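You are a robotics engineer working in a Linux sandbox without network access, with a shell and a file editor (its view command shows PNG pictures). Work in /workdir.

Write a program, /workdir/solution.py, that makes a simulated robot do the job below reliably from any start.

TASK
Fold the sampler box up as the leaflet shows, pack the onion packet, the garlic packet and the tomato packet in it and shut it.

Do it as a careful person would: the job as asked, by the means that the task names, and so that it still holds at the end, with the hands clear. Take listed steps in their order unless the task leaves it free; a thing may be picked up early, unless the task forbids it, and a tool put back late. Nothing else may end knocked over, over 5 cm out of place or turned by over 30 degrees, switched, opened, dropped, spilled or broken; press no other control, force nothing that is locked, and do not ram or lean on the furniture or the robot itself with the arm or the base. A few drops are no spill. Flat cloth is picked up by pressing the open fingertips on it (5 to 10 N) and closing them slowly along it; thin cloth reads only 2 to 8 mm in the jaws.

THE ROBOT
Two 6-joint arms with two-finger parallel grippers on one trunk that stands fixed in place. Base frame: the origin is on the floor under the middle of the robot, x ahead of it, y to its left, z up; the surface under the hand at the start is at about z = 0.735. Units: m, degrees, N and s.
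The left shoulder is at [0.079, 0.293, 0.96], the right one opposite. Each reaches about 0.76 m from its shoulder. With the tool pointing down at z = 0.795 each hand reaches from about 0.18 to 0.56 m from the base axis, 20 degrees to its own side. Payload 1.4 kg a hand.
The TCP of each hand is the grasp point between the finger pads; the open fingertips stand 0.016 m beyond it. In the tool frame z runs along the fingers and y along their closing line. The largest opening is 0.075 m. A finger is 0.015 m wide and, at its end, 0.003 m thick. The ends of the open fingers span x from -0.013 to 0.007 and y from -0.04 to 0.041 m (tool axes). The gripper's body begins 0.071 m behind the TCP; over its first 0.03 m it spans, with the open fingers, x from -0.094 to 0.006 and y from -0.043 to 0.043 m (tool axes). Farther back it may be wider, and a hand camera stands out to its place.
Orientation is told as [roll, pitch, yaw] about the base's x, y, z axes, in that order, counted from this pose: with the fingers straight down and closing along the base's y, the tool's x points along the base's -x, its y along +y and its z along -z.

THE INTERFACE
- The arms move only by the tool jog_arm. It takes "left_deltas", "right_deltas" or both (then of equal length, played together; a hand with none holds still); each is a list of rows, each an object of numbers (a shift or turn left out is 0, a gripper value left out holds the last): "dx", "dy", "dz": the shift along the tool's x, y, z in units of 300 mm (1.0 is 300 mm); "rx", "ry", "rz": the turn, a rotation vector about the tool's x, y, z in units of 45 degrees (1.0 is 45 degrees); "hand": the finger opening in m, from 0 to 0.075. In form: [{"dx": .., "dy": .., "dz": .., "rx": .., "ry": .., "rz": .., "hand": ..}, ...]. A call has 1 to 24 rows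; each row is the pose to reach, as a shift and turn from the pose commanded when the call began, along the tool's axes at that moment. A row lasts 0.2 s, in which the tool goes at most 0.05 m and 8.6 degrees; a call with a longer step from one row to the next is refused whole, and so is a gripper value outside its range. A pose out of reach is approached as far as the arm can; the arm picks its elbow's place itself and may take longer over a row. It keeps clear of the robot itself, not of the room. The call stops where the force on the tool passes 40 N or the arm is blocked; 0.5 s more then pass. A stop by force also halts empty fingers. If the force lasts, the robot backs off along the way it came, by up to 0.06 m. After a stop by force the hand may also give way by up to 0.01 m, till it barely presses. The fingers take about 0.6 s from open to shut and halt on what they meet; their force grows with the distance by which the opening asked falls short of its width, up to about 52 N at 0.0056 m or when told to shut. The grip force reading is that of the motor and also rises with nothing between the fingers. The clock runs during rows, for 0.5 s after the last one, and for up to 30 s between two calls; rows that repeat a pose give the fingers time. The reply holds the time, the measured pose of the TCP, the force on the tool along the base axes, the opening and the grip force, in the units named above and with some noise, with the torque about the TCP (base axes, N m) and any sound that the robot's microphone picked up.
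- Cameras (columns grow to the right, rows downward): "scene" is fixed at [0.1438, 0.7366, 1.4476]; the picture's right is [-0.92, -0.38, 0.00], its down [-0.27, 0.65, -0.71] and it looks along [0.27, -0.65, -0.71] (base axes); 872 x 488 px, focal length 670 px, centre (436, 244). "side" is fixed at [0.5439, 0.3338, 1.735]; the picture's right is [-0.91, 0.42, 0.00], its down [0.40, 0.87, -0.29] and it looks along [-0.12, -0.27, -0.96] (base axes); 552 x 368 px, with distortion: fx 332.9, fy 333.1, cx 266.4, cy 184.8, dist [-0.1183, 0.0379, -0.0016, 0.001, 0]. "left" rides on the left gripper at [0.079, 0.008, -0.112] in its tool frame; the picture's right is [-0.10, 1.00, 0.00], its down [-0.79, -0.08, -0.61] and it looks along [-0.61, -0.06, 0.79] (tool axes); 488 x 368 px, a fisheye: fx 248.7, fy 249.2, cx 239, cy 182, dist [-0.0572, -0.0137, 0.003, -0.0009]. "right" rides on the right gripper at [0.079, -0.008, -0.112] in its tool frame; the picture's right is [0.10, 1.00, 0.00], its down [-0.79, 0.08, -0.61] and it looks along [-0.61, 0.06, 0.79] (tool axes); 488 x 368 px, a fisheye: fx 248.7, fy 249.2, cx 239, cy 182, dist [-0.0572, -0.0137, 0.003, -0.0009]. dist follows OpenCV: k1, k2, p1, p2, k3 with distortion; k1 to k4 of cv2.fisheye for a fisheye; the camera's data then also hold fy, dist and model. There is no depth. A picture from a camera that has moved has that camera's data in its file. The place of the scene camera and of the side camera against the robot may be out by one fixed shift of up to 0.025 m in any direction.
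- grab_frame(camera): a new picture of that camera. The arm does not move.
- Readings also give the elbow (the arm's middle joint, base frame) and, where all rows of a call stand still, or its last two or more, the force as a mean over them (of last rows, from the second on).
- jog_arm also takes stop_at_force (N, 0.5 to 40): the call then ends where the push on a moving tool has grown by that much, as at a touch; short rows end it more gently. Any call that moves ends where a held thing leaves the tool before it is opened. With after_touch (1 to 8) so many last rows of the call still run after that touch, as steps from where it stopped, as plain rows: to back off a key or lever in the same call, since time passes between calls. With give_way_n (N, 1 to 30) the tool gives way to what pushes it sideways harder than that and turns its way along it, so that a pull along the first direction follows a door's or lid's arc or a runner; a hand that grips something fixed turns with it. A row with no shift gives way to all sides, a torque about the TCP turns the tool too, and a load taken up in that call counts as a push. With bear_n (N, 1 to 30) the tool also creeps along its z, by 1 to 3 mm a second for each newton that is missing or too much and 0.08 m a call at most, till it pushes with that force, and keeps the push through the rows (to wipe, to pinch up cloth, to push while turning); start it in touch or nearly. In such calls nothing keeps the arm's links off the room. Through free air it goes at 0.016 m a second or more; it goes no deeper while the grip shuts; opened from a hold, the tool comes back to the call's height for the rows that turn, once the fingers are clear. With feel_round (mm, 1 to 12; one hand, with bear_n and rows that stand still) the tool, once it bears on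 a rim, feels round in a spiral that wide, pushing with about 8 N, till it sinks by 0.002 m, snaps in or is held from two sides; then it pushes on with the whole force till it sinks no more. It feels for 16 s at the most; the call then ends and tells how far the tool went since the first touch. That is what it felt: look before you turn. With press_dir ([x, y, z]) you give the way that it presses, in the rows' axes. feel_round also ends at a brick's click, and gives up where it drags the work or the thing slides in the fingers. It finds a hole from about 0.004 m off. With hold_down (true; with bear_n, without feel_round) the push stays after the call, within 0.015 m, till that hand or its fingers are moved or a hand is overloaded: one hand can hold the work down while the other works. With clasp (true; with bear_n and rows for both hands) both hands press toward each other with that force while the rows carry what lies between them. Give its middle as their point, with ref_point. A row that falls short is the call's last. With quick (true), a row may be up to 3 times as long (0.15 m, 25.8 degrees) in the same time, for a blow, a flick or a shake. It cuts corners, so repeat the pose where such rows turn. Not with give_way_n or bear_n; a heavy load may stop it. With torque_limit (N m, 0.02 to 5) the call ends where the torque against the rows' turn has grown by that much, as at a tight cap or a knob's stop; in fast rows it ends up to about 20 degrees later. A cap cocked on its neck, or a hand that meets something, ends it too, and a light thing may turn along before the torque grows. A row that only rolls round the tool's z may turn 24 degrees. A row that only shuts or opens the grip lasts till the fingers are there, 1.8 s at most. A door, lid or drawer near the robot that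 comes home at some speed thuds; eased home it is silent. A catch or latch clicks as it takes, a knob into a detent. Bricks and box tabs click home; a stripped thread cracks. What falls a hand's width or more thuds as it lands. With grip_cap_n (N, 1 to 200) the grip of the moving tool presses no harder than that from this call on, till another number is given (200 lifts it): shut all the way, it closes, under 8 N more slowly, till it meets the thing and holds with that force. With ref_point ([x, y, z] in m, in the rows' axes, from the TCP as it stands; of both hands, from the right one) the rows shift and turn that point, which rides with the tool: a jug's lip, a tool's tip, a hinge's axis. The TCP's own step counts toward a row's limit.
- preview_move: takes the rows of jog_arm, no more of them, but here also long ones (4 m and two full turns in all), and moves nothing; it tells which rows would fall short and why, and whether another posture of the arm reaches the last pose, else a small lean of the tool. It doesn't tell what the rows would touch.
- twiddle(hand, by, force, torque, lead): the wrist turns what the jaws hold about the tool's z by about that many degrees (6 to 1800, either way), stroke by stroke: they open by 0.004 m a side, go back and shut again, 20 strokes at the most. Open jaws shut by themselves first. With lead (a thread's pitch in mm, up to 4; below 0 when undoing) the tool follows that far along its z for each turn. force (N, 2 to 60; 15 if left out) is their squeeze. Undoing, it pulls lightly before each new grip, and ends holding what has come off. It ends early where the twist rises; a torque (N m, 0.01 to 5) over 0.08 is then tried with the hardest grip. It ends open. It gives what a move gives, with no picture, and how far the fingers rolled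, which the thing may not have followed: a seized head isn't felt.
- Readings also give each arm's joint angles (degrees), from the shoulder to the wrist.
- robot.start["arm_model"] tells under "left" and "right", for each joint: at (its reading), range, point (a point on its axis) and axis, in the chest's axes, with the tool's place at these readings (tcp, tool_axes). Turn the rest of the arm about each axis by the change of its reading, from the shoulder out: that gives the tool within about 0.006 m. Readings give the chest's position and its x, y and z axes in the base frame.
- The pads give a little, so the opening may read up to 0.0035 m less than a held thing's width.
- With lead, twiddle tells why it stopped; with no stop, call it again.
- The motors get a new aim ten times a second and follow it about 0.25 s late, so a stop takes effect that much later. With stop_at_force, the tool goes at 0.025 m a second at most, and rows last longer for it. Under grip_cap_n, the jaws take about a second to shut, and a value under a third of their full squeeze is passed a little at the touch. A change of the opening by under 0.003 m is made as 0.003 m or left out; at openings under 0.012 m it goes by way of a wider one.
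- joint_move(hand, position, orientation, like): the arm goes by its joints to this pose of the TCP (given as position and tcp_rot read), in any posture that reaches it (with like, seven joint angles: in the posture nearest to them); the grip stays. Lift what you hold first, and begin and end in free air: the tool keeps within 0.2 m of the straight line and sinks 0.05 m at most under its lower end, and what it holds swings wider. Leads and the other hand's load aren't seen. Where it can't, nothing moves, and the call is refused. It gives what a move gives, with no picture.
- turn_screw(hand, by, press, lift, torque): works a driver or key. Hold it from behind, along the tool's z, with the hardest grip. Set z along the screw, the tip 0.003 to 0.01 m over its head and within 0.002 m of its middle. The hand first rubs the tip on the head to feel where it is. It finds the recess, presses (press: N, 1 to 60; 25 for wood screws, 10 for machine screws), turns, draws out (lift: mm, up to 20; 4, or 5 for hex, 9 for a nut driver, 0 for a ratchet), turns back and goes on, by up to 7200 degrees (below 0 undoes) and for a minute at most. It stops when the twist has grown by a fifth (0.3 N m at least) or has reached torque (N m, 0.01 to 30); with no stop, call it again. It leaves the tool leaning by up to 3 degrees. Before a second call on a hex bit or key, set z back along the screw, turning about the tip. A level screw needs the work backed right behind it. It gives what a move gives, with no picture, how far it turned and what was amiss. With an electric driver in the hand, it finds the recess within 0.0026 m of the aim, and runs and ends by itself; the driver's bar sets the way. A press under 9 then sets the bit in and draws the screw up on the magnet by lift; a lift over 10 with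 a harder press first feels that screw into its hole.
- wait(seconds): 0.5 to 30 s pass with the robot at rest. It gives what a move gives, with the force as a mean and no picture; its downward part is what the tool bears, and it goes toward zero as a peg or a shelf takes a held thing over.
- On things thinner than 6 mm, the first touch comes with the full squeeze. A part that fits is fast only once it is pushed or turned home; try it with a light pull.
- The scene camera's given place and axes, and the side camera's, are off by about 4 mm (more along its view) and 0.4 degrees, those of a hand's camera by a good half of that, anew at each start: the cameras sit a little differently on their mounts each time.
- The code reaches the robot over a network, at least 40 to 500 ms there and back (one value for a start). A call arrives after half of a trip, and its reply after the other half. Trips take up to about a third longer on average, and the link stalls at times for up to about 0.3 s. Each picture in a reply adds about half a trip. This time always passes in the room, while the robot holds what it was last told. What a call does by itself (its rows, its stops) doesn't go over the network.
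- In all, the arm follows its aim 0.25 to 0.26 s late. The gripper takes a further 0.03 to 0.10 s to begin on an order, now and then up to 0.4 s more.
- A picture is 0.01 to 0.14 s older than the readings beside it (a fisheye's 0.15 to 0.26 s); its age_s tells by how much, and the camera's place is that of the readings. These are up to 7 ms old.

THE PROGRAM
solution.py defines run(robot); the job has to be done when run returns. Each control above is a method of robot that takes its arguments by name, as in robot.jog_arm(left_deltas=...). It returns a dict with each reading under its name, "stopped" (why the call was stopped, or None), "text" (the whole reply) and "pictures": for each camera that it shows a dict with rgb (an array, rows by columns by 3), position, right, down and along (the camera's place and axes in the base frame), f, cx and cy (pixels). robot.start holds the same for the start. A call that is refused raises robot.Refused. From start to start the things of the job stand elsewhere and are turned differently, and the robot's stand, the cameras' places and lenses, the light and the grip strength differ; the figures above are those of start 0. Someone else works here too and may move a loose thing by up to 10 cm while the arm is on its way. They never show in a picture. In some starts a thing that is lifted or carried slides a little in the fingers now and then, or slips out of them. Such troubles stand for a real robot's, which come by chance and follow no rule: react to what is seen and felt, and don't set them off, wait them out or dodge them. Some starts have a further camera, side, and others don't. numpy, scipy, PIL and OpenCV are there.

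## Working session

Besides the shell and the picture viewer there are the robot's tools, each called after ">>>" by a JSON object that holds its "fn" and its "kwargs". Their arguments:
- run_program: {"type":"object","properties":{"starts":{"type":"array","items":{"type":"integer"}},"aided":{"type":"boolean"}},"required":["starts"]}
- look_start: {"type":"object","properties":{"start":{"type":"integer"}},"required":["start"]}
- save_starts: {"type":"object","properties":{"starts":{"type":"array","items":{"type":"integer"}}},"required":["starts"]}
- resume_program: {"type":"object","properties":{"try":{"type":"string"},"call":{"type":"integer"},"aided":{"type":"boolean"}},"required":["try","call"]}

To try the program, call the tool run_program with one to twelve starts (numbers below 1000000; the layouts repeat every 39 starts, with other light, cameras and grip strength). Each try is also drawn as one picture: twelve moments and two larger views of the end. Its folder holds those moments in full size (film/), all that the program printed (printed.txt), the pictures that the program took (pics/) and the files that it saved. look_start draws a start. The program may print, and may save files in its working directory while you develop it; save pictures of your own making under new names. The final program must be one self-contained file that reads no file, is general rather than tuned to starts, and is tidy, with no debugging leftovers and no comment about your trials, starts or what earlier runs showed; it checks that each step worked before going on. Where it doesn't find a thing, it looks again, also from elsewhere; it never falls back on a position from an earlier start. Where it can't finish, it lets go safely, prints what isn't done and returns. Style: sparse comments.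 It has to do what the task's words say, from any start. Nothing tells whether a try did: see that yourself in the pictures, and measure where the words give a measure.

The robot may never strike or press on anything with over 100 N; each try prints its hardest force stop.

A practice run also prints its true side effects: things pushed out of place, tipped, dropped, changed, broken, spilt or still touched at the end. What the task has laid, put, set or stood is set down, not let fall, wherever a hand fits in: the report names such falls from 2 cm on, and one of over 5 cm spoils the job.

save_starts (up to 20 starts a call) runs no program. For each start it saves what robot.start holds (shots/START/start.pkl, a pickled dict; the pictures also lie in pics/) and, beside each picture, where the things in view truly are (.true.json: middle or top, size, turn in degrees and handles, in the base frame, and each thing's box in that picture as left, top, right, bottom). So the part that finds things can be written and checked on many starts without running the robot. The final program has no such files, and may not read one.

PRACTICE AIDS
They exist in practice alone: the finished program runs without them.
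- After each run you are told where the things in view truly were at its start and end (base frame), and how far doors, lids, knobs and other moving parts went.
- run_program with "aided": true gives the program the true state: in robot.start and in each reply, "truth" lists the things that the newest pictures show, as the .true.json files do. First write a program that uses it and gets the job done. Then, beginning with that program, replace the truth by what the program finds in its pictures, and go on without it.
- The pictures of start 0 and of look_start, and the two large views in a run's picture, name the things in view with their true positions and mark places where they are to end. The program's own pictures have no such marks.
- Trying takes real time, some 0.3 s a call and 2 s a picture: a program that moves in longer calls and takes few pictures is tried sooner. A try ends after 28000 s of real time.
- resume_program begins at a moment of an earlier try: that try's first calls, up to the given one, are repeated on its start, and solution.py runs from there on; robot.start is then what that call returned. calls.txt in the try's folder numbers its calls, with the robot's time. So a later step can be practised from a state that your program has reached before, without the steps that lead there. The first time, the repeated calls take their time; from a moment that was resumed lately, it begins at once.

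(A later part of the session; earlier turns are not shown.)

```bash
cd /workdir; ls; ls dev; cat dev/a_core.py
```

```text
dev
geo0.py
pics
rect.py
runs
shots
solution.py
start0
summ.py
a_core.py
b_box.py
cal0.py
devlib.py
kin0.py
kin1.py
last.sh
mk.sh
mont.py
off.py
p1.py
t1.py
templ.py
top.py
v0.py
x.py
x1.py
x2.py
"""Fold the sampler box, pack the three packets in it and shut it."""
import numpy as np
import cv2
from scipy.ndimage import map_coordinates
from scipy.spatial.transform import Rotation as Rot

TABLE = 0.735
HANDS = ('left', 'right')
DOWN = np.diag([-1.0, 1.0, -1.0])
JOINTS = [0, 1, 3, 4, 5, 6]
EX, EY, EZ = np.eye(3)
STIFFNESS = np.array([80.0, 80, 80, 10, 10, 10])
TIP = np.array([0, 0, 0.016])


class Trouble(Exception):
    pass


# ---------------------------------------------------------------- geometry

def unit(v):
    v = np.asarray(v, float)
    return v / (np.linalg.norm(v, axis=-1, keepdims=True) + 1e-12)


def skew(v):
    return np.array([[0, -v[2], v[1]], [v[2], 0, -v[0]], [-v[1], v[0], 0.0]])


def expm(w):
    a = np.sqrt(w[0] ** 2 + w[1] ** 2 + w[2] ** 2)
    if a < 1e-12:
        return np.eye(3)
    k = skew(w) / a
    return np.eye(3) + np.sin(a) * k + (1 - np.cos(a)) * k @ k


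def logm(R):
    v = np.array([R[2, 1] - R[1, 2], R[0, 2] - R[2, 0], R[1, 0] - R[0, 1]]) / 2
    s, c = np.linalg.norm(v), (np.trace(R) - 1) / 2
    if c < -0.99:
        return Rot.from_matrix(R).as_rotvec()
    return v if s < 1e-9 else v * np.arctan2(s, c) / s


def rot(axis, degrees):
    return expm(unit(axis) * np.radians(degrees))


def pose(R=None, p=(0, 0, 0)):
    T = np.eye(4)
    if R is not None:
        T[:3, :3] = R
    T[:3, 3] = p
    return T


def inv(T):
    return pose(T[:3, :3].T, -T[:3, :3].T @ T[:3, 3])


def carry(T, P):
    return np.asarray(P) @ T[:3, :3].T + T[:3, 3]


def about(point, axis, degrees):
    R = rot(axis, degrees)
    return pose(R, point - R @ point)


def shifted(T, d):
    return pose(T[:3, :3], T[:3, 3] + d)


def blend(A, B, s):
    return pose(expm(s * logm(B[:3, :3] @ A[:3, :3].T)) @ A[:3, :3], A[:3, 3] + s * (B[:3, 3] - A[:3, 3]))


def gap(A, B):
    return np.linalg.norm(A[:3, 3] - B[:3, 3]), np.degrees(np.linalg.norm(logm(A[:3, :3].T @ B[:3, :3])))


def wrap(degrees):
    return (degrees + 180) % 360 - 180


def mm(*v):
    return np.array(v, float) / 1000


def axes(along, side):
    """Tool axes with the fingers pointing along `along` and tool x as near to `side` as may be."""
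    z = unit(along)
    x = unit(np.asarray(side, float) - z * np.dot(side, z))
    return np.column_stack([x, np.cross(z, x), z])


# ---------------------------------------------------------------- arms

class Way:
    """A point of a path: tool pose, opening, and the force that the tool is to exert at `at` (tool axes)."""

    def __init__(self, T, jaw=None, force=(0, 0, 0), at=TIP):
        self.T, self.jaw = T, jaw
        self.wrench = np.r_[force, np.cross(T[:3, :3] @ at, force)]


class Arm:
    """Kinematics of one arm, its commanded pose and what is known of its errors."""

    def __init__(self, name, start):
        model, chest = start['arm_model'][name], np.array(start['chest position'])
        self.name = name
        self.at = np.radians(model['at'])[JOINTS]
        self.limits = np.radians(model['range'])[JOINTS]
        self.points = np.array(model['point'])[JOINTS] + chest
        self.axes = unit(np.array(model['axis'])[JOINTS])
        self.home = pose(Rot.from_matrix(np.array(model['tool_axes']).T).as_matrix(), np.array(model['tcp']) + chest)
        self.offset = np.zeros(6)
        self.fix = np.eye(4)
        self.lag = np.radians([[-0.27, -1.05, -1.1, -0.75, -0.65, -0.6], [0.27, 1.05, 0.7, 0.7, 0.65, 0.65]])
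        self.read(start)
        self.cmd, self.q_cmd = self.seen, self.q
        self.goal, self.q_goal = self.seen, self.q
        self.way, self.wrench = np.zeros(6), np.zeros(6)
        self.jaw = self.opening

    def read(self, reply):
        n = self.name
        self.seen = pose(Rot.from_euler('xyz', reply[n + '_tcp_rot'], degrees=True).as_matrix() @ DOWN, reply[n + '_position'])
        coarse = np.radians(reply[n + '_joint angles'])[JOINTS]
        self.q = (coarse + self.ik(self.seen, coarse)[0]) / 2
        self.opening = reply[n + '_opening']
        self.force = np.array(reply.get(n + '_mean force', reply[n + '_force']))

    def fk(self, q, jacobian=False):
        R, t, A, P = np.eye(3), np.zeros(3), [], []
        for axis, point, turn in zip(self.axes, self.points, q - self.at):
            A.append(R @ axis)
            P.append(R @ point + t)
            R = R @ expm(axis * turn)
            t = P[-1] - R @ point
        T = pose(R, t) @ self.home
        if not jacobian:
            return T
        A, D = np.array(A).T, (T[:3, 3] - np.array(P)).T
        return T, np.vstack([A[[1, 2, 0]] * D[[2, 0, 1]] - A[[2, 0, 1]] * D[[1, 2, 0]], A])

    def ik(self, T, q):
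        for _ in range(40):
            now, J = self.fk(q, True)
            e = np.r_[T[:3, 3] - now[:3, 3], logm(T[:3, :3] @ now[:3, :3].T)]
            if np.abs(e).max() < 2e-5:
                return q, True
            step = np.linalg.solve(J.T @ J + 1e-5 * np.eye(6), J.T @ e)
            q = q + step * min(1, 0.4 / np.abs(step).max())
        return q, False

    def joints_for(self, T, q):
        q, ok = self.ik(inv(self.fix) @ T, q + self.offset)
        return q - self.offset, ok

    def room(self, q):
        return np.degrees(np.minimum(q - self.limits[:, 0], self.limits[:, 1] - q).min())

    @property
    def tool(self):
        return self.fix @ self.fk(self.q + self.offset)

    def lead(self, way):
        return np.where(way > 0, self.lag[1], -self.lag[0]) * way


class Rig:
    """Moves both arms along paths, leading each joint by the lag that its friction causes."""

    def __init__(self, robot):
        self.robot = robot
        self.arms = {h: Arm(h, robot.start) for h in HANDS}
        self.cameras = [c for c in ('scene', 'side') if c in robot.start['pictures']]

    def take(self, reply):
        self.reply = reply
        for arm in self.arms.values():
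            arm.read(reply)
        return reply

    def jump(self, hand, T):
        arm = self.arms[hand]
        q, _ = arm.joints_for(T, arm.q)
        cmd = arm.fk(q)
        angles = Rot.from_matrix(cmd[:3, :3] @ DOWN).as_euler('xyz', degrees=True)
        self.take(self.robot.joint_move(hand=hand, position=cmd[:3, 3].tolist(), orientation=angles.tolist()))
        arm.cmd, arm.q_cmd, arm.goal, arm.q_goal = cmd, q, T, q
        arm.way = np.clip((q - arm.q) / arm.lag[1], -1, 1)

    def send(self, rows, **options):
        """rows: for each hand a list of (joint command, opening)."""
        count = max(len(r) for r in rows.values())
        rows = {h: r + [r[-1]] * (count - len(r)) for h, r in rows.items()}
        last = {h: (self.arms[h].q_cmd, self.arms[h].cmd) for h in rows}
        steps = {h: [] for h in rows}
        for i in range(count):
            gaps = [gap(last[h][1], self.arms[h].fk(rows[h][i][0])) for h in rows]
            n = int(max(max(d / 0.045, a / 7.8) for d, a in gaps)) + 1
            for h in rows:
                q0, (q1, jaw) = last[h][0], rows[h][i]
                for k in range(1, n + 1):
                    q = q0 + (q1 - q0) * k / n
                    steps[h].append((q, self.arms[h].fk(q), jaw))
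                last[h] = steps[h][-1][:2]
        for i in range(0, len(steps[next(iter(rows))]), 24):
            call = {}
            for h in rows:
                arm, call[h + '_deltas'] = self.arms[h], []
                for q, T, jaw in steps[h][i:i + 24]:
                    D = inv(arm.cmd) @ T
                    values = np.r_[D[:3, 3] / 0.3, logm(D[:3, :3]) * 4 / np.pi]
                    row = dict(zip(('dx', 'dy', 'dz', 'rx', 'ry', 'rz'), values.tolist()))
                    if abs(jaw - arm.jaw) > 1e-6:
                        row['hand'] = arm.jaw = float(np.clip(jaw, 0, 0.075))
                    call[h + '_deltas'].append(row)
                arm.q_cmd, arm.cmd = q, T
            if self.take(self.robot.jog_arm(**call, **options))['stopped']:
                return self.reply['stopped']
        return None

    def plan(self, hand, path, speed, turn):
        arm = self.arms[hand]
        T0, jaw0, w0, q, steps = arm.goal, arm.jaw, arm.wrench, arm.q_goal, []
        for item in path:
            item = item if isinstance(item, Way) else Way(item)
            T1, jaw1, w1 = item.T, jaw0 if item.jaw is None else item.jaw, item.wrench
            d, a = gap(T0, T1)
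            n = int(max(d / speed, a / turn, np.linalg.norm((w1 - w0)[:3]) / 20) * 5 - 1e-6) + 1
            for s in np.arange(1, n + 1) / n:
                q, ok = arm.joints_for(blend(T0, T1, s), q)
                if not ok or arm.room(q) < 0:
                    raise Trouble('the %s arm cannot reach %s' % (hand, np.round(T1[:3, 3], 3)))
                steps.append((q, jaw0 + (jaw1 - jaw0) * s, w0 + (w1 - w0) * s))
            T0, jaw0, w0 = T1, jaw1, w1
        return T0, steps

    def move(self, speed=0.12, turn=30, settle=0, **paths):
        """Follow paths of tool poses or Ways, with one hand or both."""
        plans = {h: self.plan(h, p if isinstance(p, list) else [p], speed, turn) for h, p in paths.items()}
        rows = {}
        for h, (goal, steps) in plans.items():
            arm, rows[h] = self.arms[h], []
            for q, jaw, wrench in steps:
                arm.way = np.clip(arm.way + (q - arm.q_goal) / np.radians(0.12), -1, 1)
                load = arm.fk(q, True)[1].T @ wrench / STIFFNESS if wrench.any() else 0
                rows[h].append((q + arm.lead(arm.way) + load, jaw))
                arm.q_goal, arm.wrench = q, wrench
            rows[h].append(rows[h][-1])
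            arm.goal = goal
        stopped = self.send(rows)
        if stopped:
            raise Trouble('stopped: %s' % stopped)
        for _ in range(settle):
            if not self.trim(list(paths)):
                break

    def trim(self, hands, tolerance=0.0012):
        """One correction of what friction left over in free air; false if none was needed."""
        rows = {}
        for h in hands:
            arm = self.arms[h]
            d, a = gap(arm.tool, arm.goal)
            if d < tolerance and a < 0.8:
                continue
            error, held = arm.q_goal - arm.q, arm.q_cmd - arm.q
            way = np.where(np.abs(error) > np.radians(0.08), np.sign(error), 0)
            same = way * held > 0.75 * np.abs(arm.lead(way))
            q = np.where(way == 0, arm.q_cmd, np.where(same, arm.q_cmd + error, arm.q_goal + 0.85 * arm.lead(way)))
            arm.way = np.where(way == 0, arm.way, way)
            rows[h] = [(q, arm.jaw)] * 2
        if rows:
            self.send(rows)
        return bool(rows)

    def grip(self, hand, opening, **options):
        self.send({hand: [(self.arms[hand].q_cmd, opening)] * 2}, **options)

    def picture(self, camera):
        shot = self.robot.grab_frame(camera=camera)['pictures'][camera]
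        return Camera(shot, self.arms.get(camera))


# ---------------------------------------------------------------- cameras

class Camera:
    def __init__(self, shot, arm=None):
        self.rgb, self.arm = shot['rgb'], arm
        self.lens = {k: shot.get(k) for k in ('f', 'fy', 'cx', 'cy', 'dist', 'model')}
        R = Rot.from_matrix(np.column_stack([shot['right'], shot['down'], shot['along']])).as_matrix()
        self.T = pose(R, shot['position'])
        if arm is not None:
            self.mount = inv(arm.seen) @ self.T
            self.q, self.opening = arm.q, arm.opening
            self.T = arm.tool @ self.mount
        self.filtered = None

    def pivot(self):
        return self.T[:3, 3] if self.arm is None else (self.T @ inv(self.mount))[:3, 3]

    def inside(self, u):
        height, width = self.rgb.shape[:2]
        ok = (u[..., 0] > 4) & (u[..., 0] < width - 5) & (u[..., 1] > 4) & (u[..., 1] < height - 5)
        if self.lens['model'] == 'fisheye':
            ok &= np.hypot(u[..., 0] - self.lens['cx'], u[..., 1] - self.lens['cy']) < 0.93 * self.lens['f']
        return ok

    def layers(self):
        """Log pictures of red over blue and of brightness; also finds the table's tint and what counts as dark."""
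        if self.filtered is None:
            logs = np.log(cv2.GaussianBlur(self.rgb.astype(np.float32), (0, 0), 0.7) + 4)
            self.filtered = warm, light = logs[..., 0] - logs[..., 2], logs.mean(-1)
            u = self.project(np.mgrid[0.3:0.75:0.01, -0.35:0.6:0.01, TABLE:TABLE + 0.5].reshape(3, -1).T)
            col, row = u[self.inside(u)].astype(int).T
            if len(col) < 50:
                row, col = np.mgrid[50:300:10, 100:400:10].reshape(2, -1)
            self.dark = np.percentile(light[row, col], 75) - 0.95
            self.neutral = np.percentile(warm[row, col][light[row, col] > self.dark + 0.3], 15) + 0.02
        return self.filtered

    def project(self, P):
        x, y, z = np.moveaxis((np.asarray(P) - self.T[:3, 3]) @ self.T[:3, :3], -1, 0)
        lens = self.lens
        if lens['model'] == 'fisheye':
            r = np.hypot(x, y) + 1e-12
            t, k = np.minimum(np.arctan2(r, z), 1.5), lens['dist']
            t2 = t * t
            g = t * (1 + t2 * (k[0] + t2 * (k[1] + t2 * (k[2] + t2 * k[3])))) / r
            u, v = x * g, y * g
        else:
            z = np.maximum(z, 0.01)
            u, v = np.clip(x / z, -1.5, 1.5), np.clip(y / z, -1.5, 1.5)
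            if lens['dist'] is not None:
                k1, k2, p1, p2, k3 = lens['dist']
                r2 = u * u + v * v
                g = 1 + r2 * (k1 + r2 * (k2 + r2 * k3))
                u, v = u * g + 2 * p1 * u * v + p2 * (r2 + 2 * u * u), v * g + p1 * (r2 + 2 * v * v) + 2 * p2 * u * v
        return np.stack([lens['f'] * u + lens['cx'], (lens['fy'] or lens['f']) * v + lens['cy']], -1)
```

```bash
cd /workdir; cat dev/b_box.py; cat dev/t1.py; cat dev/off.py; cat rect.py
```

```text
# ---------------------------------------------------------------- the box

HALF = 0.0015
SIDES = {'left': -1, 'right': 1}


class Panel:
    """A convex piece of the blank. Box axes: x to its right side, y to its lid, origin in the floor's middle."""

    def __init__(self, outline, parent=None, hinge=(0, 0), out=(0, 1)):
        V = np.array(outline, float) / 1000
        if np.sum(V[:, 0] * np.roll(V[:, 1], -1) - V[:, 1] * np.roll(V[:, 0], -1)) < 0:
            V = V[::-1]
        self.V = np.c_[V, np.zeros(len(V))]
        self.normals = np.cross(unit(np.roll(self.V, -1, 0) - self.V), EZ)
        self.bounds = (self.normals * self.V).sum(1)
        self.parent, self.hinge, self.out = parent, mm(*hinge, 0), np.array([*out, 0.0])
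        self.axis = np.cross(self.out, EZ)
        self.depth = ((self.V - self.hinge) @ self.out).max()
        points, normals = [], []
        for a, b, n in zip(self.V, np.roll(self.V, -1, 0), self.normals):
            count = int(np.linalg.norm(b - a) / 0.005)
            points += [a + (b - a) * (k + 0.5) / count for k in range(count)]
            normals += [n] * count
        self.rim, self.rim_normals = np.array(points), np.array(normals)
        grid = np.mgrid[-0.15:0.15:0.012, -0.18:0.29:0.012, 0:1].reshape(3, -1).T
        self.cloud = np.vstack([self.V, self.rim, grid[self.outside(grid) < -0.004]])

    def outside(self, P):
        return (P @ self.normals.T - self.bounds).max(-1)


def both(half):
    return half + [(-x, y) for x, y in half[::-1]]


def blank():
    panels = {
        'floor': Panel(both([(96.5, -69), (96.5, 69)])),
        'front wall': Panel(both([(96.5, -116), (96.5, -69)]), 'floor', (0, -69), (0, -1)),
        'wall top': Panel(both([(94, -123), (94, -116)]), 'front wall', (0, -116), (0, -1)),
        'inner wall': Panel(both([(91, -168), (93.5, -123)]), 'wall top', (0, -123), (0, -1)),
        'back wall': Panel(both([(96.5, 69), (96.5, 116)]), 'floor', (0, 69)),
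        'lid': Panel(both([(92.3, 116), (92.3, 244)]), 'back wall', (0, 116)),
        'lid flap': Panel(both([(86.5, 244), (76, 282.5)]), 'lid', (0, 244)),
    }
    for side, s in SIDES.items():
        def add(name, outline, parent, hinge, out):
            panels[side + name] = Panel([(s * x, y) for x, y in outline], parent, (s * hinge[0], hinge[1]), (s * out[0], out[1]))
        add(' side', [(96.5, -65.7), (143.5, -65.7), (143.5, 65.7), (96.5, 65.7)], 'floor', (96.5, 0), (1, 0))
        add(' front ear', [(99.5, -65.7), (141.5, -65.7), (141.5, -105), (131, -125), (99.5, -125)], side + ' side', (120, -65.7), (0, -1))
        add(' back ear', [(99.5, 65.7), (141.5, 65.7), (141.5, 99), (131, 119), (99.5, 119)], side + ' side', (120, 65.7), (0, 1))
        add(' lid wing', [(92.3, 237), (131, 221), (131, 165), (122, 147), (112, 135), (103, 127), (92.3, 122)], 'lid', (92.3, 190), (1, 0))
    return panels


PANELS = blank()
NAMES = list(PANELS)
RIM = np.vstack([p.rim for p in PANELS.values()])
RIM_NORMALS = np.vstack([p.rim_normals for p in PANELS.values()])
RIM_OWNER = np.concatenate([[i] * len(p.rim) for i, p in enumerate(PANELS.values())])
TABS = (np.abs(np.abs(RIM[:, 0]) - 0.0525) < 0.018) & (RIM[:, 1] < -0.1679)
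RIM[TABS, 1] -= 0.003


def lineage(name):
    return [] if name is None else [name] + lineage(PANELS[name].parent)


MOVED_BY = {n: np.array([n in lineage(m) for m in NAMES]) for n in NAMES}


class Box:
    """Where the box lies and how far each crease is bent, in degrees."""

    def __init__(self, T, angles=None):
        self.T, self.angles = T, dict(angles or dict.fromkeys(NAMES[1:], 0.0))
        self.frames = {'floor': T}
        for name in NAMES[1:]:
            p = PANELS[name]
            self.frames[name] = self.frames[p.parent] @ about(p.hinge, p.axis, self.angles[name])
        self.stack = np.array([self.frames[n] for n in NAMES])

    @staticmethod
    def lying(x, y, yaw, angles=None):
        return Box(pose(rot(EZ, yaw), (x, y, TABLE + HALF)), angles)

    @property
    def place(self):
        return np.array([*self.T[:2, 3], np.degrees(np.arctan2(self.T[1, 0], self.T[0, 0]))])

    def bent(self, changes):
        return Box(self.T, {**self.angles, **changes})

    def crease(self, name):
        """Axes at a crease, fixed to the parent: x along it, y out over the unbent panel, z up from it."""
        p = PANELS[name]
        return self.frames[p.parent] @ pose(np.column_stack([p.axis, p.out, EZ]), p.hinge)

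    def cloud(self, names=NAMES):
        return np.vstack([carry(self.frames[n], PANELS[n].cloud) for n in names])

    def cast(self, eye, P):
        """How far beyond each point the ray from the eye meets each panel, inf for a miss."""
        rays = P - eye
        length = np.linalg.norm(rays, axis=1)
        hits = np.full((len(NAMES), len(P)), np.inf)
        for i, name in enumerate(NAMES):
            F = self.frames[name]
            o, d = (eye - F[:3, 3]) @ F[:3, :3], rays @ F[:3, :3]
            s = -o[2] / np.where(np.abs(d[:, 2]) < 1e-9, 1e-9, d[:, 2])
            met = (s > 0) & (PANELS[name].outside(o + s[:, None] * d) < 0.0005)
            hits[i, met] = ((s - 1) * length)[met]
        return hits


# ---------------------------------------------------------------- seeing the box

class Edges:
    """The edges of the box that a camera should see, and what its picture has across them."""

    def __init__(self, cam, box, only=None):
        pick = np.ones(len(RIM), bool) if only is None else only[RIM_OWNER]
        owner, eye = RIM_OWNER[pick], cam.T[:3, 3]
        F = box.stack[owner]
        P = np.einsum('nij,nj->ni', F[:, :3, :3], RIM[pick]) + F[:, :3, 3]
        out, face = np.einsum('nij,nj->ni', F[:, :3, :3], RIM_NORMALS[pick]), F[:, :3, 2]
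        along = np.cross(face, out)
        across = unit(np.cross(along, P - eye))
        across *= np.sign((across * out).sum(1))[:, None]
        P = P + face * (HALF * np.sign((across * face).sum(1)))[:, None]
        far = np.linalg.norm(P - eye, axis=1)
        u = cam.project(P)
        t = cam.project(P + along * 1e-3) - u
        n = unit(t[:, ::-1] * [1, -1])
        n *= np.sign(((cam.project(P + across * 1e-3) - u) * n).sum(1))[:, None]
        own = np.arange(len(NAMES))[:, None] == owner
        front = np.where(own, np.inf, box.cast(eye, P)).min(0)
        step = np.maximum(far * 3.5 / cam.lens['f'], 0.004)
        behind = np.where(own, np.inf, box.cast(eye, P + across * step[:, None])).min(0)
        stepped = (behind > 0.012) & (P[:, 2] > TABLE + 0.01)
        keep = (front > -0.004) & (np.isinf(behind) | stepped) & cam.inside(u)
        keep &= np.linalg.norm(t, axis=1) > 0.2 * cam.lens['f'] * 1e-3 / far
        self.cam, self.P, self.u, self.n = cam, P[keep], u[keep], n[keep]
        self.owner, self.free = owner[keep], np.isinf(behind)[keep]

    def search(self, reach):
        """For each edge point the offset in pixels of the best edge within reach, its strength, and if it is in view."""
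        s = np.arange(-reach - 1.5, reach + 1.6, 0.5)
        at = self.u[:, None] + s[None, :, None] * self.n[:, None]
        warm, light = (map_coordinates(layer, [at[..., 1], at[..., 0]], order=1) for layer in self.cam.layers())
        clear = np.minimum(light[:, :-6], light[:, 6:]) > self.cam.dark
        colour = (warm[:, 1:-5] - warm[:, 5:-1]) / 0.2
        shade = np.abs(light[:, 2:-4] - light[:, 4:-2]) / 0.1 * (np.minimum(warm[:, :-6], warm[:, 6:]) > self.cam.neutral + 0.25)
        response = np.where(self.free[:, None], colour, shade) * clear
        best = (response * (1 - 0.3 * (s[3:-3] / (reach + 1)) ** 2)).argmax(1)
        rows, k = np.arange(len(best)), np.clip(best, 1, response.shape[1] - 2)
        a, b, c = response[rows, k - 1], response[rows, k], response[rows, k + 1]
        fine = np.clip(0.5 * (a - c) / np.minimum(a - 2 * b + c, -1e-6), -1, 1)
        return s[3:-3][k] + 0.5 * fine, response[rows, best], clear[:, clear.shape[1] // 2]

    def rates(self):
        """Pixels across each edge per metre of motion of its point."""
        return np.stack([((self.cam.project(self.P + e * 1e-4) - self.u) * self.n).sum(1) / 1e-4 for e in np.eye(3)], 1)


def support(cams, box, only=None, reach=1.5):
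    """Evidence for a state of the box: edges found where they should be, less those missing in plain view."""
    found = seen = 0
    for cam in cams:
        edges = Edges(cam, box, only)
        if len(edges.u):
            _, strength, clear = edges.search(reach)
            weight = np.where(edges.free, 1, 0.6) * clear
            found, seen = found + (weight * np.clip(strength, 0, 1)).sum(), seen + weight.sum()
    return found, seen


def fit(cams, box, loose=(), reaches=(8, 5, 3, 2), slide=0.02, sway=(0.003, 0.012)):
    """Refine the box's place and the loose creases. Each camera is moved too, by about `sway` (m, rad)."""
    loose = list(loose)
    n, m = 3 + len(loose), len(cams)
    prior = 1 / np.array([slide, slide, slide * 6] + [0.2] * len(loose) + ([sway[0]] * 3 + [sway[1]] * 3) * m) ** 2
    total, counts = np.zeros(len(prior)), [0] * m
    for reach in reaches:
        rows, offsets, weights, source = [], [], [], []
        for i, cam in enumerate(cams):
            edges = Edges(cam, box)
            if not len(edges.u):
                continue
            offset, strength, _ = edges.search(reach)
            g, A = edges.rates(), np.zeros((len(offset), len(prior)))
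            A[:, :2], A[:, 2] = g[:, :2], (g * np.cross(EZ, edges.P - box.T[:3, 3])).sum(1)
            for k, name in enumerate(loose):
                C = box.crease(name)
                A[:, 3 + k] = (g * np.cross(C[:3, 0], edges.P - C[:3, 3])).sum(1) * MOVED_BY[name][edges.owner]
            A[:, n + 6 * i:n + 6 * i + 6] = -np.c_[g, np.cross(edges.P - cam.pivot(), g)]
            rows.append(A)
            offsets.append(offset)
            weights.append((strength > 0.5) * np.where(edges.free, 1, 0.25))
            source.append(np.full(len(offset), i))
        if not rows:
            break
        A, y, w0, source = np.vstack(rows), np.concatenate(offsets), np.concatenate(weights), np.concatenate(source)
        w = w0
        for scale in np.geomspace(reach, max(0.7, reach / 5), 6):
            x = np.linalg.solve(A.T @ (A * w[:, None]) + np.diag(prior), A.T @ (w * y) - prior * total)
            w = w0 / (1 + ((y - A @ x) / scale) ** 2) ** 2
        total += x
        counts = [int(((w > 0.3 * w0) & (w0 > 0) & (source == i)).sum()) for i in range(m)]
        angles = {**box.angles, **{name: box.angles[name] + np.degrees(x[3 + k]) for k, name in enumerate(loose)}}
        box = Box.lying(*(box.place + [x[0], x[1], np.degrees(x[2])]), angles)
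        for i, cam in enumerate(cams):
            d, p = x[n + 6 * i:n + 6 * i + 6], cam.pivot()
            cam.T = pose(expm(d[3:]), p + d[:3] - expm(d[3:]) @ p) @ cam.T
    return box, counts


def sweep(cams, box, name, low, high, step=2.5):
    """The angle of one crease that the pictures bear out best, and the evidence for it."""
    scores = []
    for angle in np.arange(low, high + 0.1, step):
        found, seen = support(cams, box.bent({name: angle}), MOVED_BY[name], 2)
        scores.append((found - 0.45 * seen, angle))
    score, angle = max(scores)
    return float(angle), score


class Plan:
    """The table top as seen from above, 4 mm to the cell."""
    CELL, X0, Y0 = 0.004, -0.05, -0.75
    X, Y = np.meshgrid(X0 + CELL * np.arange(260), Y0 + CELL * np.arange(400), indexing='ij')

    @classmethod
    def view(cls, cam, height=HALF):
        u = cam.project(np.stack([cls.X, cls.Y, np.full_like(cls.X, TABLE + height)], -1)).astype(np.float32)
        warm, light = (cv2.remap(layer, u[..., 0], u[..., 1], cv2.INTER_LINEAR) for layer in cam.layers())
        return warm - cam.neutral, cam.inside(u) & (light > cam.dark)

    @classmethod
    def cells(cls, P):
        return (np.asarray(P)[..., :2] - [cls.X0, cls.Y0]) / cls.CELL


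def locate(cams, box, yaws, radius):
    """Coarse search for the card's outline within a radius of where the box is thought to be."""
    maps = []
    for cam in cams:
        warm, valid = Plan.view(cam)
        maps.append(np.pad(np.clip((warm - 0.33) / 0.12, -1, 1) * valid, 90).astype(np.float32))
    near = np.hypot(Plan.X - box.T[0, 3], Plan.Y - box.T[1, 3]) < radius
    best = (-np.inf, box)
    for yaw in yaws:
        turned, score = Box.lying(*box.place[:2], yaw, box.angles), 0
        for cam, brown in zip(cams, maps):
            eye, shape = cam.T[:3, 3], np.zeros((181, 181), np.uint8)
            for name in NAMES:
                V = carry(turned.frames[name], PANELS[name].V)
                V = eye + (V - eye) * ((eye[2] - TABLE) / np.maximum(eye[2] - V[:, 2], 0.03))[:, None]
                cv2.fillConvexPoly(shape, np.int32(((V - turned.T[:3, 3])[:, 1::-1] / Plan.CELL + 90) * 16), 1, shift=4)
            ring = cv2.dilate(shape, np.ones((11, 11), np.uint8)) - shape
            score = score + cv2.matchTemplate(brown, shape.astype(np.float32) - 1.5 * ring.astype(np.float32), cv2.TM_CCORR) / shape.sum()
        i = np.unravel_index(np.where(near, score, -9).argmax(), near.shape)
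        if score[i] > best[0]:
            best = (score[i], Box.lying(Plan.X[i], Plan.Y[i], yaw, box.angles))
    return best[1], best[0]
from off import *
for i in range(39):
    st=start(i);arms={h:Arm(h,st) for h in HANDS};t=time.time()
    cams=[Camera(st['pictures'][c],arms.get(c)) for c in ('scene','left','right')]
    b,s=locate(cams,Box.lying(.4,.1,0),range(-180,180,6),.6);t1=time.time()-t
    b2,n=fit(cams[1:],b,reaches=(20,12,8,5,3,2),sway=(.005,.03))
    tb=truth(i)['sampler box'];e=lambda b:np.r_[(b.place[:2]-tb['centre'][:2])*1000,wrap(b.place[2]-tb['yaw'])].round()
    print(i,round(s,2),e(b),e(b2),n,np.array([c.neutral for c in cams]).round(2).tolist().__repr__()[:0],round(t1,1),end=' | ' if i%2==0 else '\n')
import sys,os,glob,json,pickle,time
sys.path.insert(0,'/workdir')
for _f in sorted(glob.glob('/workdir/dev/[a-g]_*.py')): exec(compile(open(_f).read(),_f,'exec'))
from rect import truth
np.set_printoptions(precision=1,suppress=True,linewidth=180)
def start(i): return pickle.load(open(f'/workdir/shots/{i}/start.pkl','rb'))
def draw(cam,box,s=1.5):
    im=cv2.resize(cam.rgb,None,fx=s,fy=s);e=Edges(cam,box);o,st,cl=e.search(1.5)
    for u,f,x in zip(e.u,e.free,st): cv2.circle(im,tuple(((u+.5)*s).astype(int)),1,((0,255,0) if f else (0,200,255)) if x>.5 else (255,0,0),-1)
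    return im
def sheet(ims,cols,name='/workdir/pics/r.png'):
    H=min(i.shape[0] for i in ims);ims=[cv2.resize(i,(i.shape[1]*H//i.shape[0],H),interpolation=cv2.INTER_AREA) for i in ims]
    rows=[np.hstack(ims[i:i+cols]) for i in range(0,len(ims),cols)];W=max(r.shape[1] for r in rows)
    cv2.imwrite(name,np.vstack([np.pad(r,((0,0),(0,W-r.shape[1]),(0,0))) for r in rows])[...,::-1])
def loadpic(f):
    d=json.load(open(f[:-4]+'.json'));d['rgb']=cv2.imread(f)[...,::-1].copy();return d
import json,pickle,glob,numpy as np,cv2,sys
def proj(cam,P):
    P=np.asarray(P,float)-np.array(cam['position'])
    x=P@np.array(cam['right']);y=P@np.array(cam['down']);z=P@np.array(cam['along'])
    m=cam.get('model');fy=cam.get('fy',cam['f'])
    if m=='fisheye':
        r=np.hypot(x,y)+1e-12;t=np.arctan2(r,z);k=cam['dist']
        td=t*(1+k[0]*t**2+k[1]*t**4+k[2]*t**6+k[3]*t**8)
        u,v=x/r*td,y/r*td
    else:
        u,v=x/z,y/z
        if m=='radial':
            k1,k2,p1,p2,k3=cam['dist'];r2=u*u+v*v;g=1+k1*r2+k2*r2**2+k3*r2**3
            u,v=u*g+2*p1*u*v+p2*(r2+2*u*u),v*g+p1*(r2+2*v*v)+2*p2*u*v
    return np.stack([cam['f']*u+cam['cx'],fy*v+cam['cy']],-1)
def truth(i):
    th={}
    for f in glob.glob(f'shots/{i}/pics/*.true.json'):
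        for t in json.load(open(f))['things']: th[t['name']]=t
    return th
def rect(i,camn,s=3,z=0.738):
    st=pickle.load(open(f'shots/{i}/start.pkl','rb'));cam=st['pictures'][camn]
    b=truth(i)['sampler box'];a=np.radians(b['yaw'])
    X,Y=np.meshgrid(np.arange(-180,180,1/s)/1000,np.arange(320,-210,-1/s)/1000)
    P=np.stack([b['centre'][0]+np.cos(a)*X-np.sin(a)*Y,b['centre'][1]+np.sin(a)*X+np.cos(a)*Y,X*0+z],-1)
    uv=proj(cam,P).astype(np.float32)
    return cv2.remap(cam['rgb'],uv[...,0],uv[...,1],cv2.INTER_CUBIC)
if __name__=='__main__':
    ims=[rect(i,'scene',2) for i in (4,6)]
    cv2.imwrite('pics/r.png',np.hstack(ims)[...,::-1])
```

```bash
cd /workdir; cat dev/devlib.py; cat dev/x2.py; cat dev/mk.sh; cat dev/last.sh; cat dev/mont.py; ls runs
```

```text
import pickle
half=[(76,282.5),(86.5,244),(92.3,244),(92.3,237),(131,221),(131,165),(122,147),(112,135),(103,127),(92.3,122),(92.3,116),(99.5,119),(131,119),(141.5,99),(141.5,66),(143.5,66),(143.5,-66),(141.5,-66),(141.5,-105),(131,-125),(99.5,-125),(93.5,-120),(91,-168),(69,-168),(69,-171),(36,-171),(36,-168)]
OUT=np.array(half+[(-x,y) for x,y in half[::-1]])/1000
def samples():
    P=[];N=[]
    for a,b in zip(OUT,np.roll(OUT,-1,0)):
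        L=np.linalg.norm(b-a)
        if L<.012: continue
        n=int(L/.005);t=(b-a)/L
        for s in np.linspace(.003,L-.003,n): P.append(a+t*s);N.append([-t[1],t[0]])
    P=np.array(P);N=np.array(N)
    return np.c_[P,np.full(len(P),.0015)],np.c_[N,np.zeros(len(P))]
SP,SN=samples()
def fit0(cam,B):
    R,t=B[:3,:3],B[:3,3]
    f=cv2.GaussianBlur(cam.rgb.astype(np.float32),(0,0),.7)+4;c=(f[...,0]-f[...,2])/f.sum(-1);g=f.mean(-1)
    C=cam.T[:3,3];proj=cam.project
    for rad in (30,20,12,8,5,3,3):
        P=SP@R.T+t;N=SN@R.T
        v=C-P;P=P-np.where((N*v).sum(1)>0,.003,0)[:,None]*R[:,2]
        u=proj(P);T=np.cross(N,R[:,2]);d=proj(P+T*1e-3)-u;n=unit(np.c_[-d[:,1],d[:,0]])
        n*=np.sign(((proj(P+N*1e-3)-u)*n).sum(1))[:,None]
        s=np.arange(-rad-2,rad+2.1,.5);q=u[:,None]+s[None,:,None]*n[:,None]
        pr=map_coordinates(c,[q[...,1],q[...,0]],order=1);gg=map_coordinates(g,[q[...,1],q[...,0]],order=1)
        e=(pr[:,:-4]-pr[:,4:])*(np.minimum(gg[:,:-4],gg[:,4:])>60);k=e.argmax(1);st=e.max(1);off=s[2:-2][k]
        ok=st>.05
        def res(x):
            Q=(P-t)@expm(x[3:]).T+t+x[:3];return ((proj(Q)-u)*n).sum(1)
        Jm=np.array([res(np.eye(6)[i]*1e-4)/1e-4 for i in range(6)]).T
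        w=ok*1.
        for it in range(8):
            x=np.linalg.solve(Jm.T@(Jm*w[:,None])+np.diag([1e3]*3+[1e2]*3),Jm.T@(w*off));r=off-Jm@x;w=ok/(1+(r/max(.6,rad/6))**2)**2
        R=expm(x[3:])@R;t=t+x[:3]
    return pose(R,t),(w>.3).sum()
SHORT={'left side':'LS','right side':'RS','left back ear':'LB','right back ear':'RB','left front ear':'LF','right front ear':'RF','front wall':'F','wall top':'T','inner wall':'I','back wall':'B','lid':'L','left lid wing':'LW','right lid wing':'RW','lid flap':'P'}
def tstate(r):
    return {SHORT[t['name'][12:]]:round(t['now']) for t in r.get('truth',[]) if 'now' in t}
def tbox(r):
    for t in r['truth']:
        if t['name']=='sampler box': return pose(rot(EZ,t['yaw']),np.array(t['centre'][:2]+[TABLE+.0015]))
def show(rig,tag):
    r=rig.reply;b=[t for t in r.get('truth',[]) if t['name']=='sampler box']
    I=lambda v:','.join(str(int(round(x))) for x in v)
    print(tag,' '.join(f'{k}{v}' for k,v in sorted(tstate(r).items()) if v),'|',b and I(list(np.array(b[0]['centre'])*1000)+[b[0]['yaw'],b[0]['tilt']]),*['%s F%s e%s'%(h[0].upper(),I(a.force),I((a.tool-a.goal)[:3,3]*1000)) for h,a in rig.arms.items()])
def tipped(R,point,local):
    return pose(R,point-R@local)

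LOG=[]
_take=Rig.take
def take(self,reply):
    r=_take(self,reply)
    LOG.append(dict(r={k:v for k,v in reply.items() if k not in('pictures','text')},arms={h:dict(q=a.q,qc=a.q_cmd,qg=a.q_goal,way=a.way,w=a.wrench,tool=a.tool,goal=a.goal) for h,a in self.arms.items()}))
    return r
Rig.take=take
import builtins
LOGF=open('log.txt','w')
def print(*a):
    builtins.print(*a,file=LOGF,flush=True)
def run(robot):
    import traceback
    np.set_printoptions(precision=1,suppress=True,linewidth=200)
    try: main(robot)
    except Exception: print(traceback.format_exc()[-1200:])
    finally: pickle.dump((dict(robot.start,pictures=None),LOG),open('log.pkl','wb'))
def main(robot):
    rig=Rig(robot)
    L,R=rig.arms['left'],rig.arms['right'];B=tbox(robot.start);Rb=B[:3,:3]
    rig.jump('left',pose(DOWN,[.33,.25,.92]));rig.jump('right',pose(DOWN,[.3,-.1,.92]))
    tl=axes(rot(EY,-8)@-EZ,-EY);tr=axes(rot(EY,20)@-EZ,-EY)
    tipL=mm(0,37.5,16)
    rig.move(left=B@tipped(tl,mm(-155,0,50),tipL),right=Way(B@tipped(tr,mm(50,0,50),TIP),0))
    for h,a in rig.arms.items():
        S,n=fit0(rig.picture(h),B);a.fix=B@inv(S);a.goal=a.fix@a.goal
    rig.picture('scene')
    H=B@tipped(tr,mm(50,0,1),TIP)
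    rig.move(right=H,speed=.05);show(rig,'touch')
    for f in (22,):
        rig.move(right=Way(H,force=-f*EZ));show(rig,f'hold{f}')
    def arc(a,r,f=0,up=0):
        c,s=np.cos(np.radians(a)),np.sin(np.radians(a))
        return Way(B@tipped(tl,mm(-96.5-r*c,0,r*s-1.5),tipL),force=Rb@[f*c,0,-f*s+up],at=tipL)
    for N,sp in ((10,.04),(10,.1),(14,.04)):
        rig.move(left=[B@tipped(tl,mm(-153,0,30),tipL),B@tipped(tl,mm(-153,0,-3),tipL)],speed=.05)
        rig.move(left=[arc(0,47,0,-1),arc(0,47,N,-2)],speed=.03);show(rig,f'in {N}')
        rig.move(left=[arc(a,47,N,3) for a in (3,12,24,36)],speed=sp);show(rig,36)
        rig.move(left=[arc(36,47,0),arc(36,65,0),arc(10,60,0)],speed=.05);show(rig,'off')
        if tstate(rig.reply)['LS']>4: break
    else: return
    rig.picture('left')
    tl=axes(rot(EY,-30)@-EZ,-EY)
    def arc(a,r,f=2.5):
        c,s=np.cos(np.radians(a)),np.sin(np.radians(a))
        return Way(B@tipped(tl,mm(-96.5-r*c,0,r*s),tipL),force=Rb@[f*s,0,f*c],at=tipL)
    rig.move(left=[arc(2,60,0),arc(2,36,0),arc(20,35)],speed=.05);show(rig,'under')
    for a,w in ((100,0),(100,0),(100,0),(100,10),(100,30),(130,0),(130,0),(160,0),(180,0),(195,5)):
        rig.move(left=[arc(b,35,2.5 if b<150 else 5) for b in range(30,a+1,5)],speed=.08)
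        if w: show(rig,a);rig.take(robot.wait(seconds=w))
        show(rig,f'{a} {w}')
        if a==195: rig.picture('left');rig.picture('scene')
        rig.move(left=[arc(b,35,0) for b in range(min(a,170),9,-10)],speed=.08);show(rig,'back')
    rig.take(robot.wait(seconds=30));show(rig,'later')
    rig.picture('right')
#!/bin/bash
cd /workdir/dev; cat [a-g]_*.py devlib.py $1 > ../solution.py; python3 -m py_compile ../solution.py && rm -rf ../__pycache__
ls -d /workdir/runs/* | tail -${1:-1} | head -1
import sys,cv2,numpy as np,glob
# usage: mont.py cols scale files...
cols=int(sys.argv[1]);s=float(sys.argv[2]);ims=[cv2.imread(f) for f in sys.argv[3:]]
H=int(368*s);ims=[cv2.resize(i,(int(i.shape[1]*H/i.shape[0]),H),interpolation=cv2.INTER_AREA if H<i.shape[0] else cv2.INTER_CUBIC) for i in ims]
for i,f in zip(ims,sys.argv[3:]): cv2.putText(i,f.split('/')[-1][:-4],(4,14),0,.5,(0,255,255),1)
rows=[np.hstack(ims[i:i+cols]) for i in range(0,len(ims),cols)];W=max(r.shape[1] for r in rows)
cv2.imwrite('/workdir/pics/r.png',np.vstack([np.pad(r,((0,0),(0,W-r.shape[1]),(0,0))) for r in rows]))
003_start4
004_start4
005_start6
006_start4
007_start4
008_start4
009_start4
010_start4
011_start4
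```

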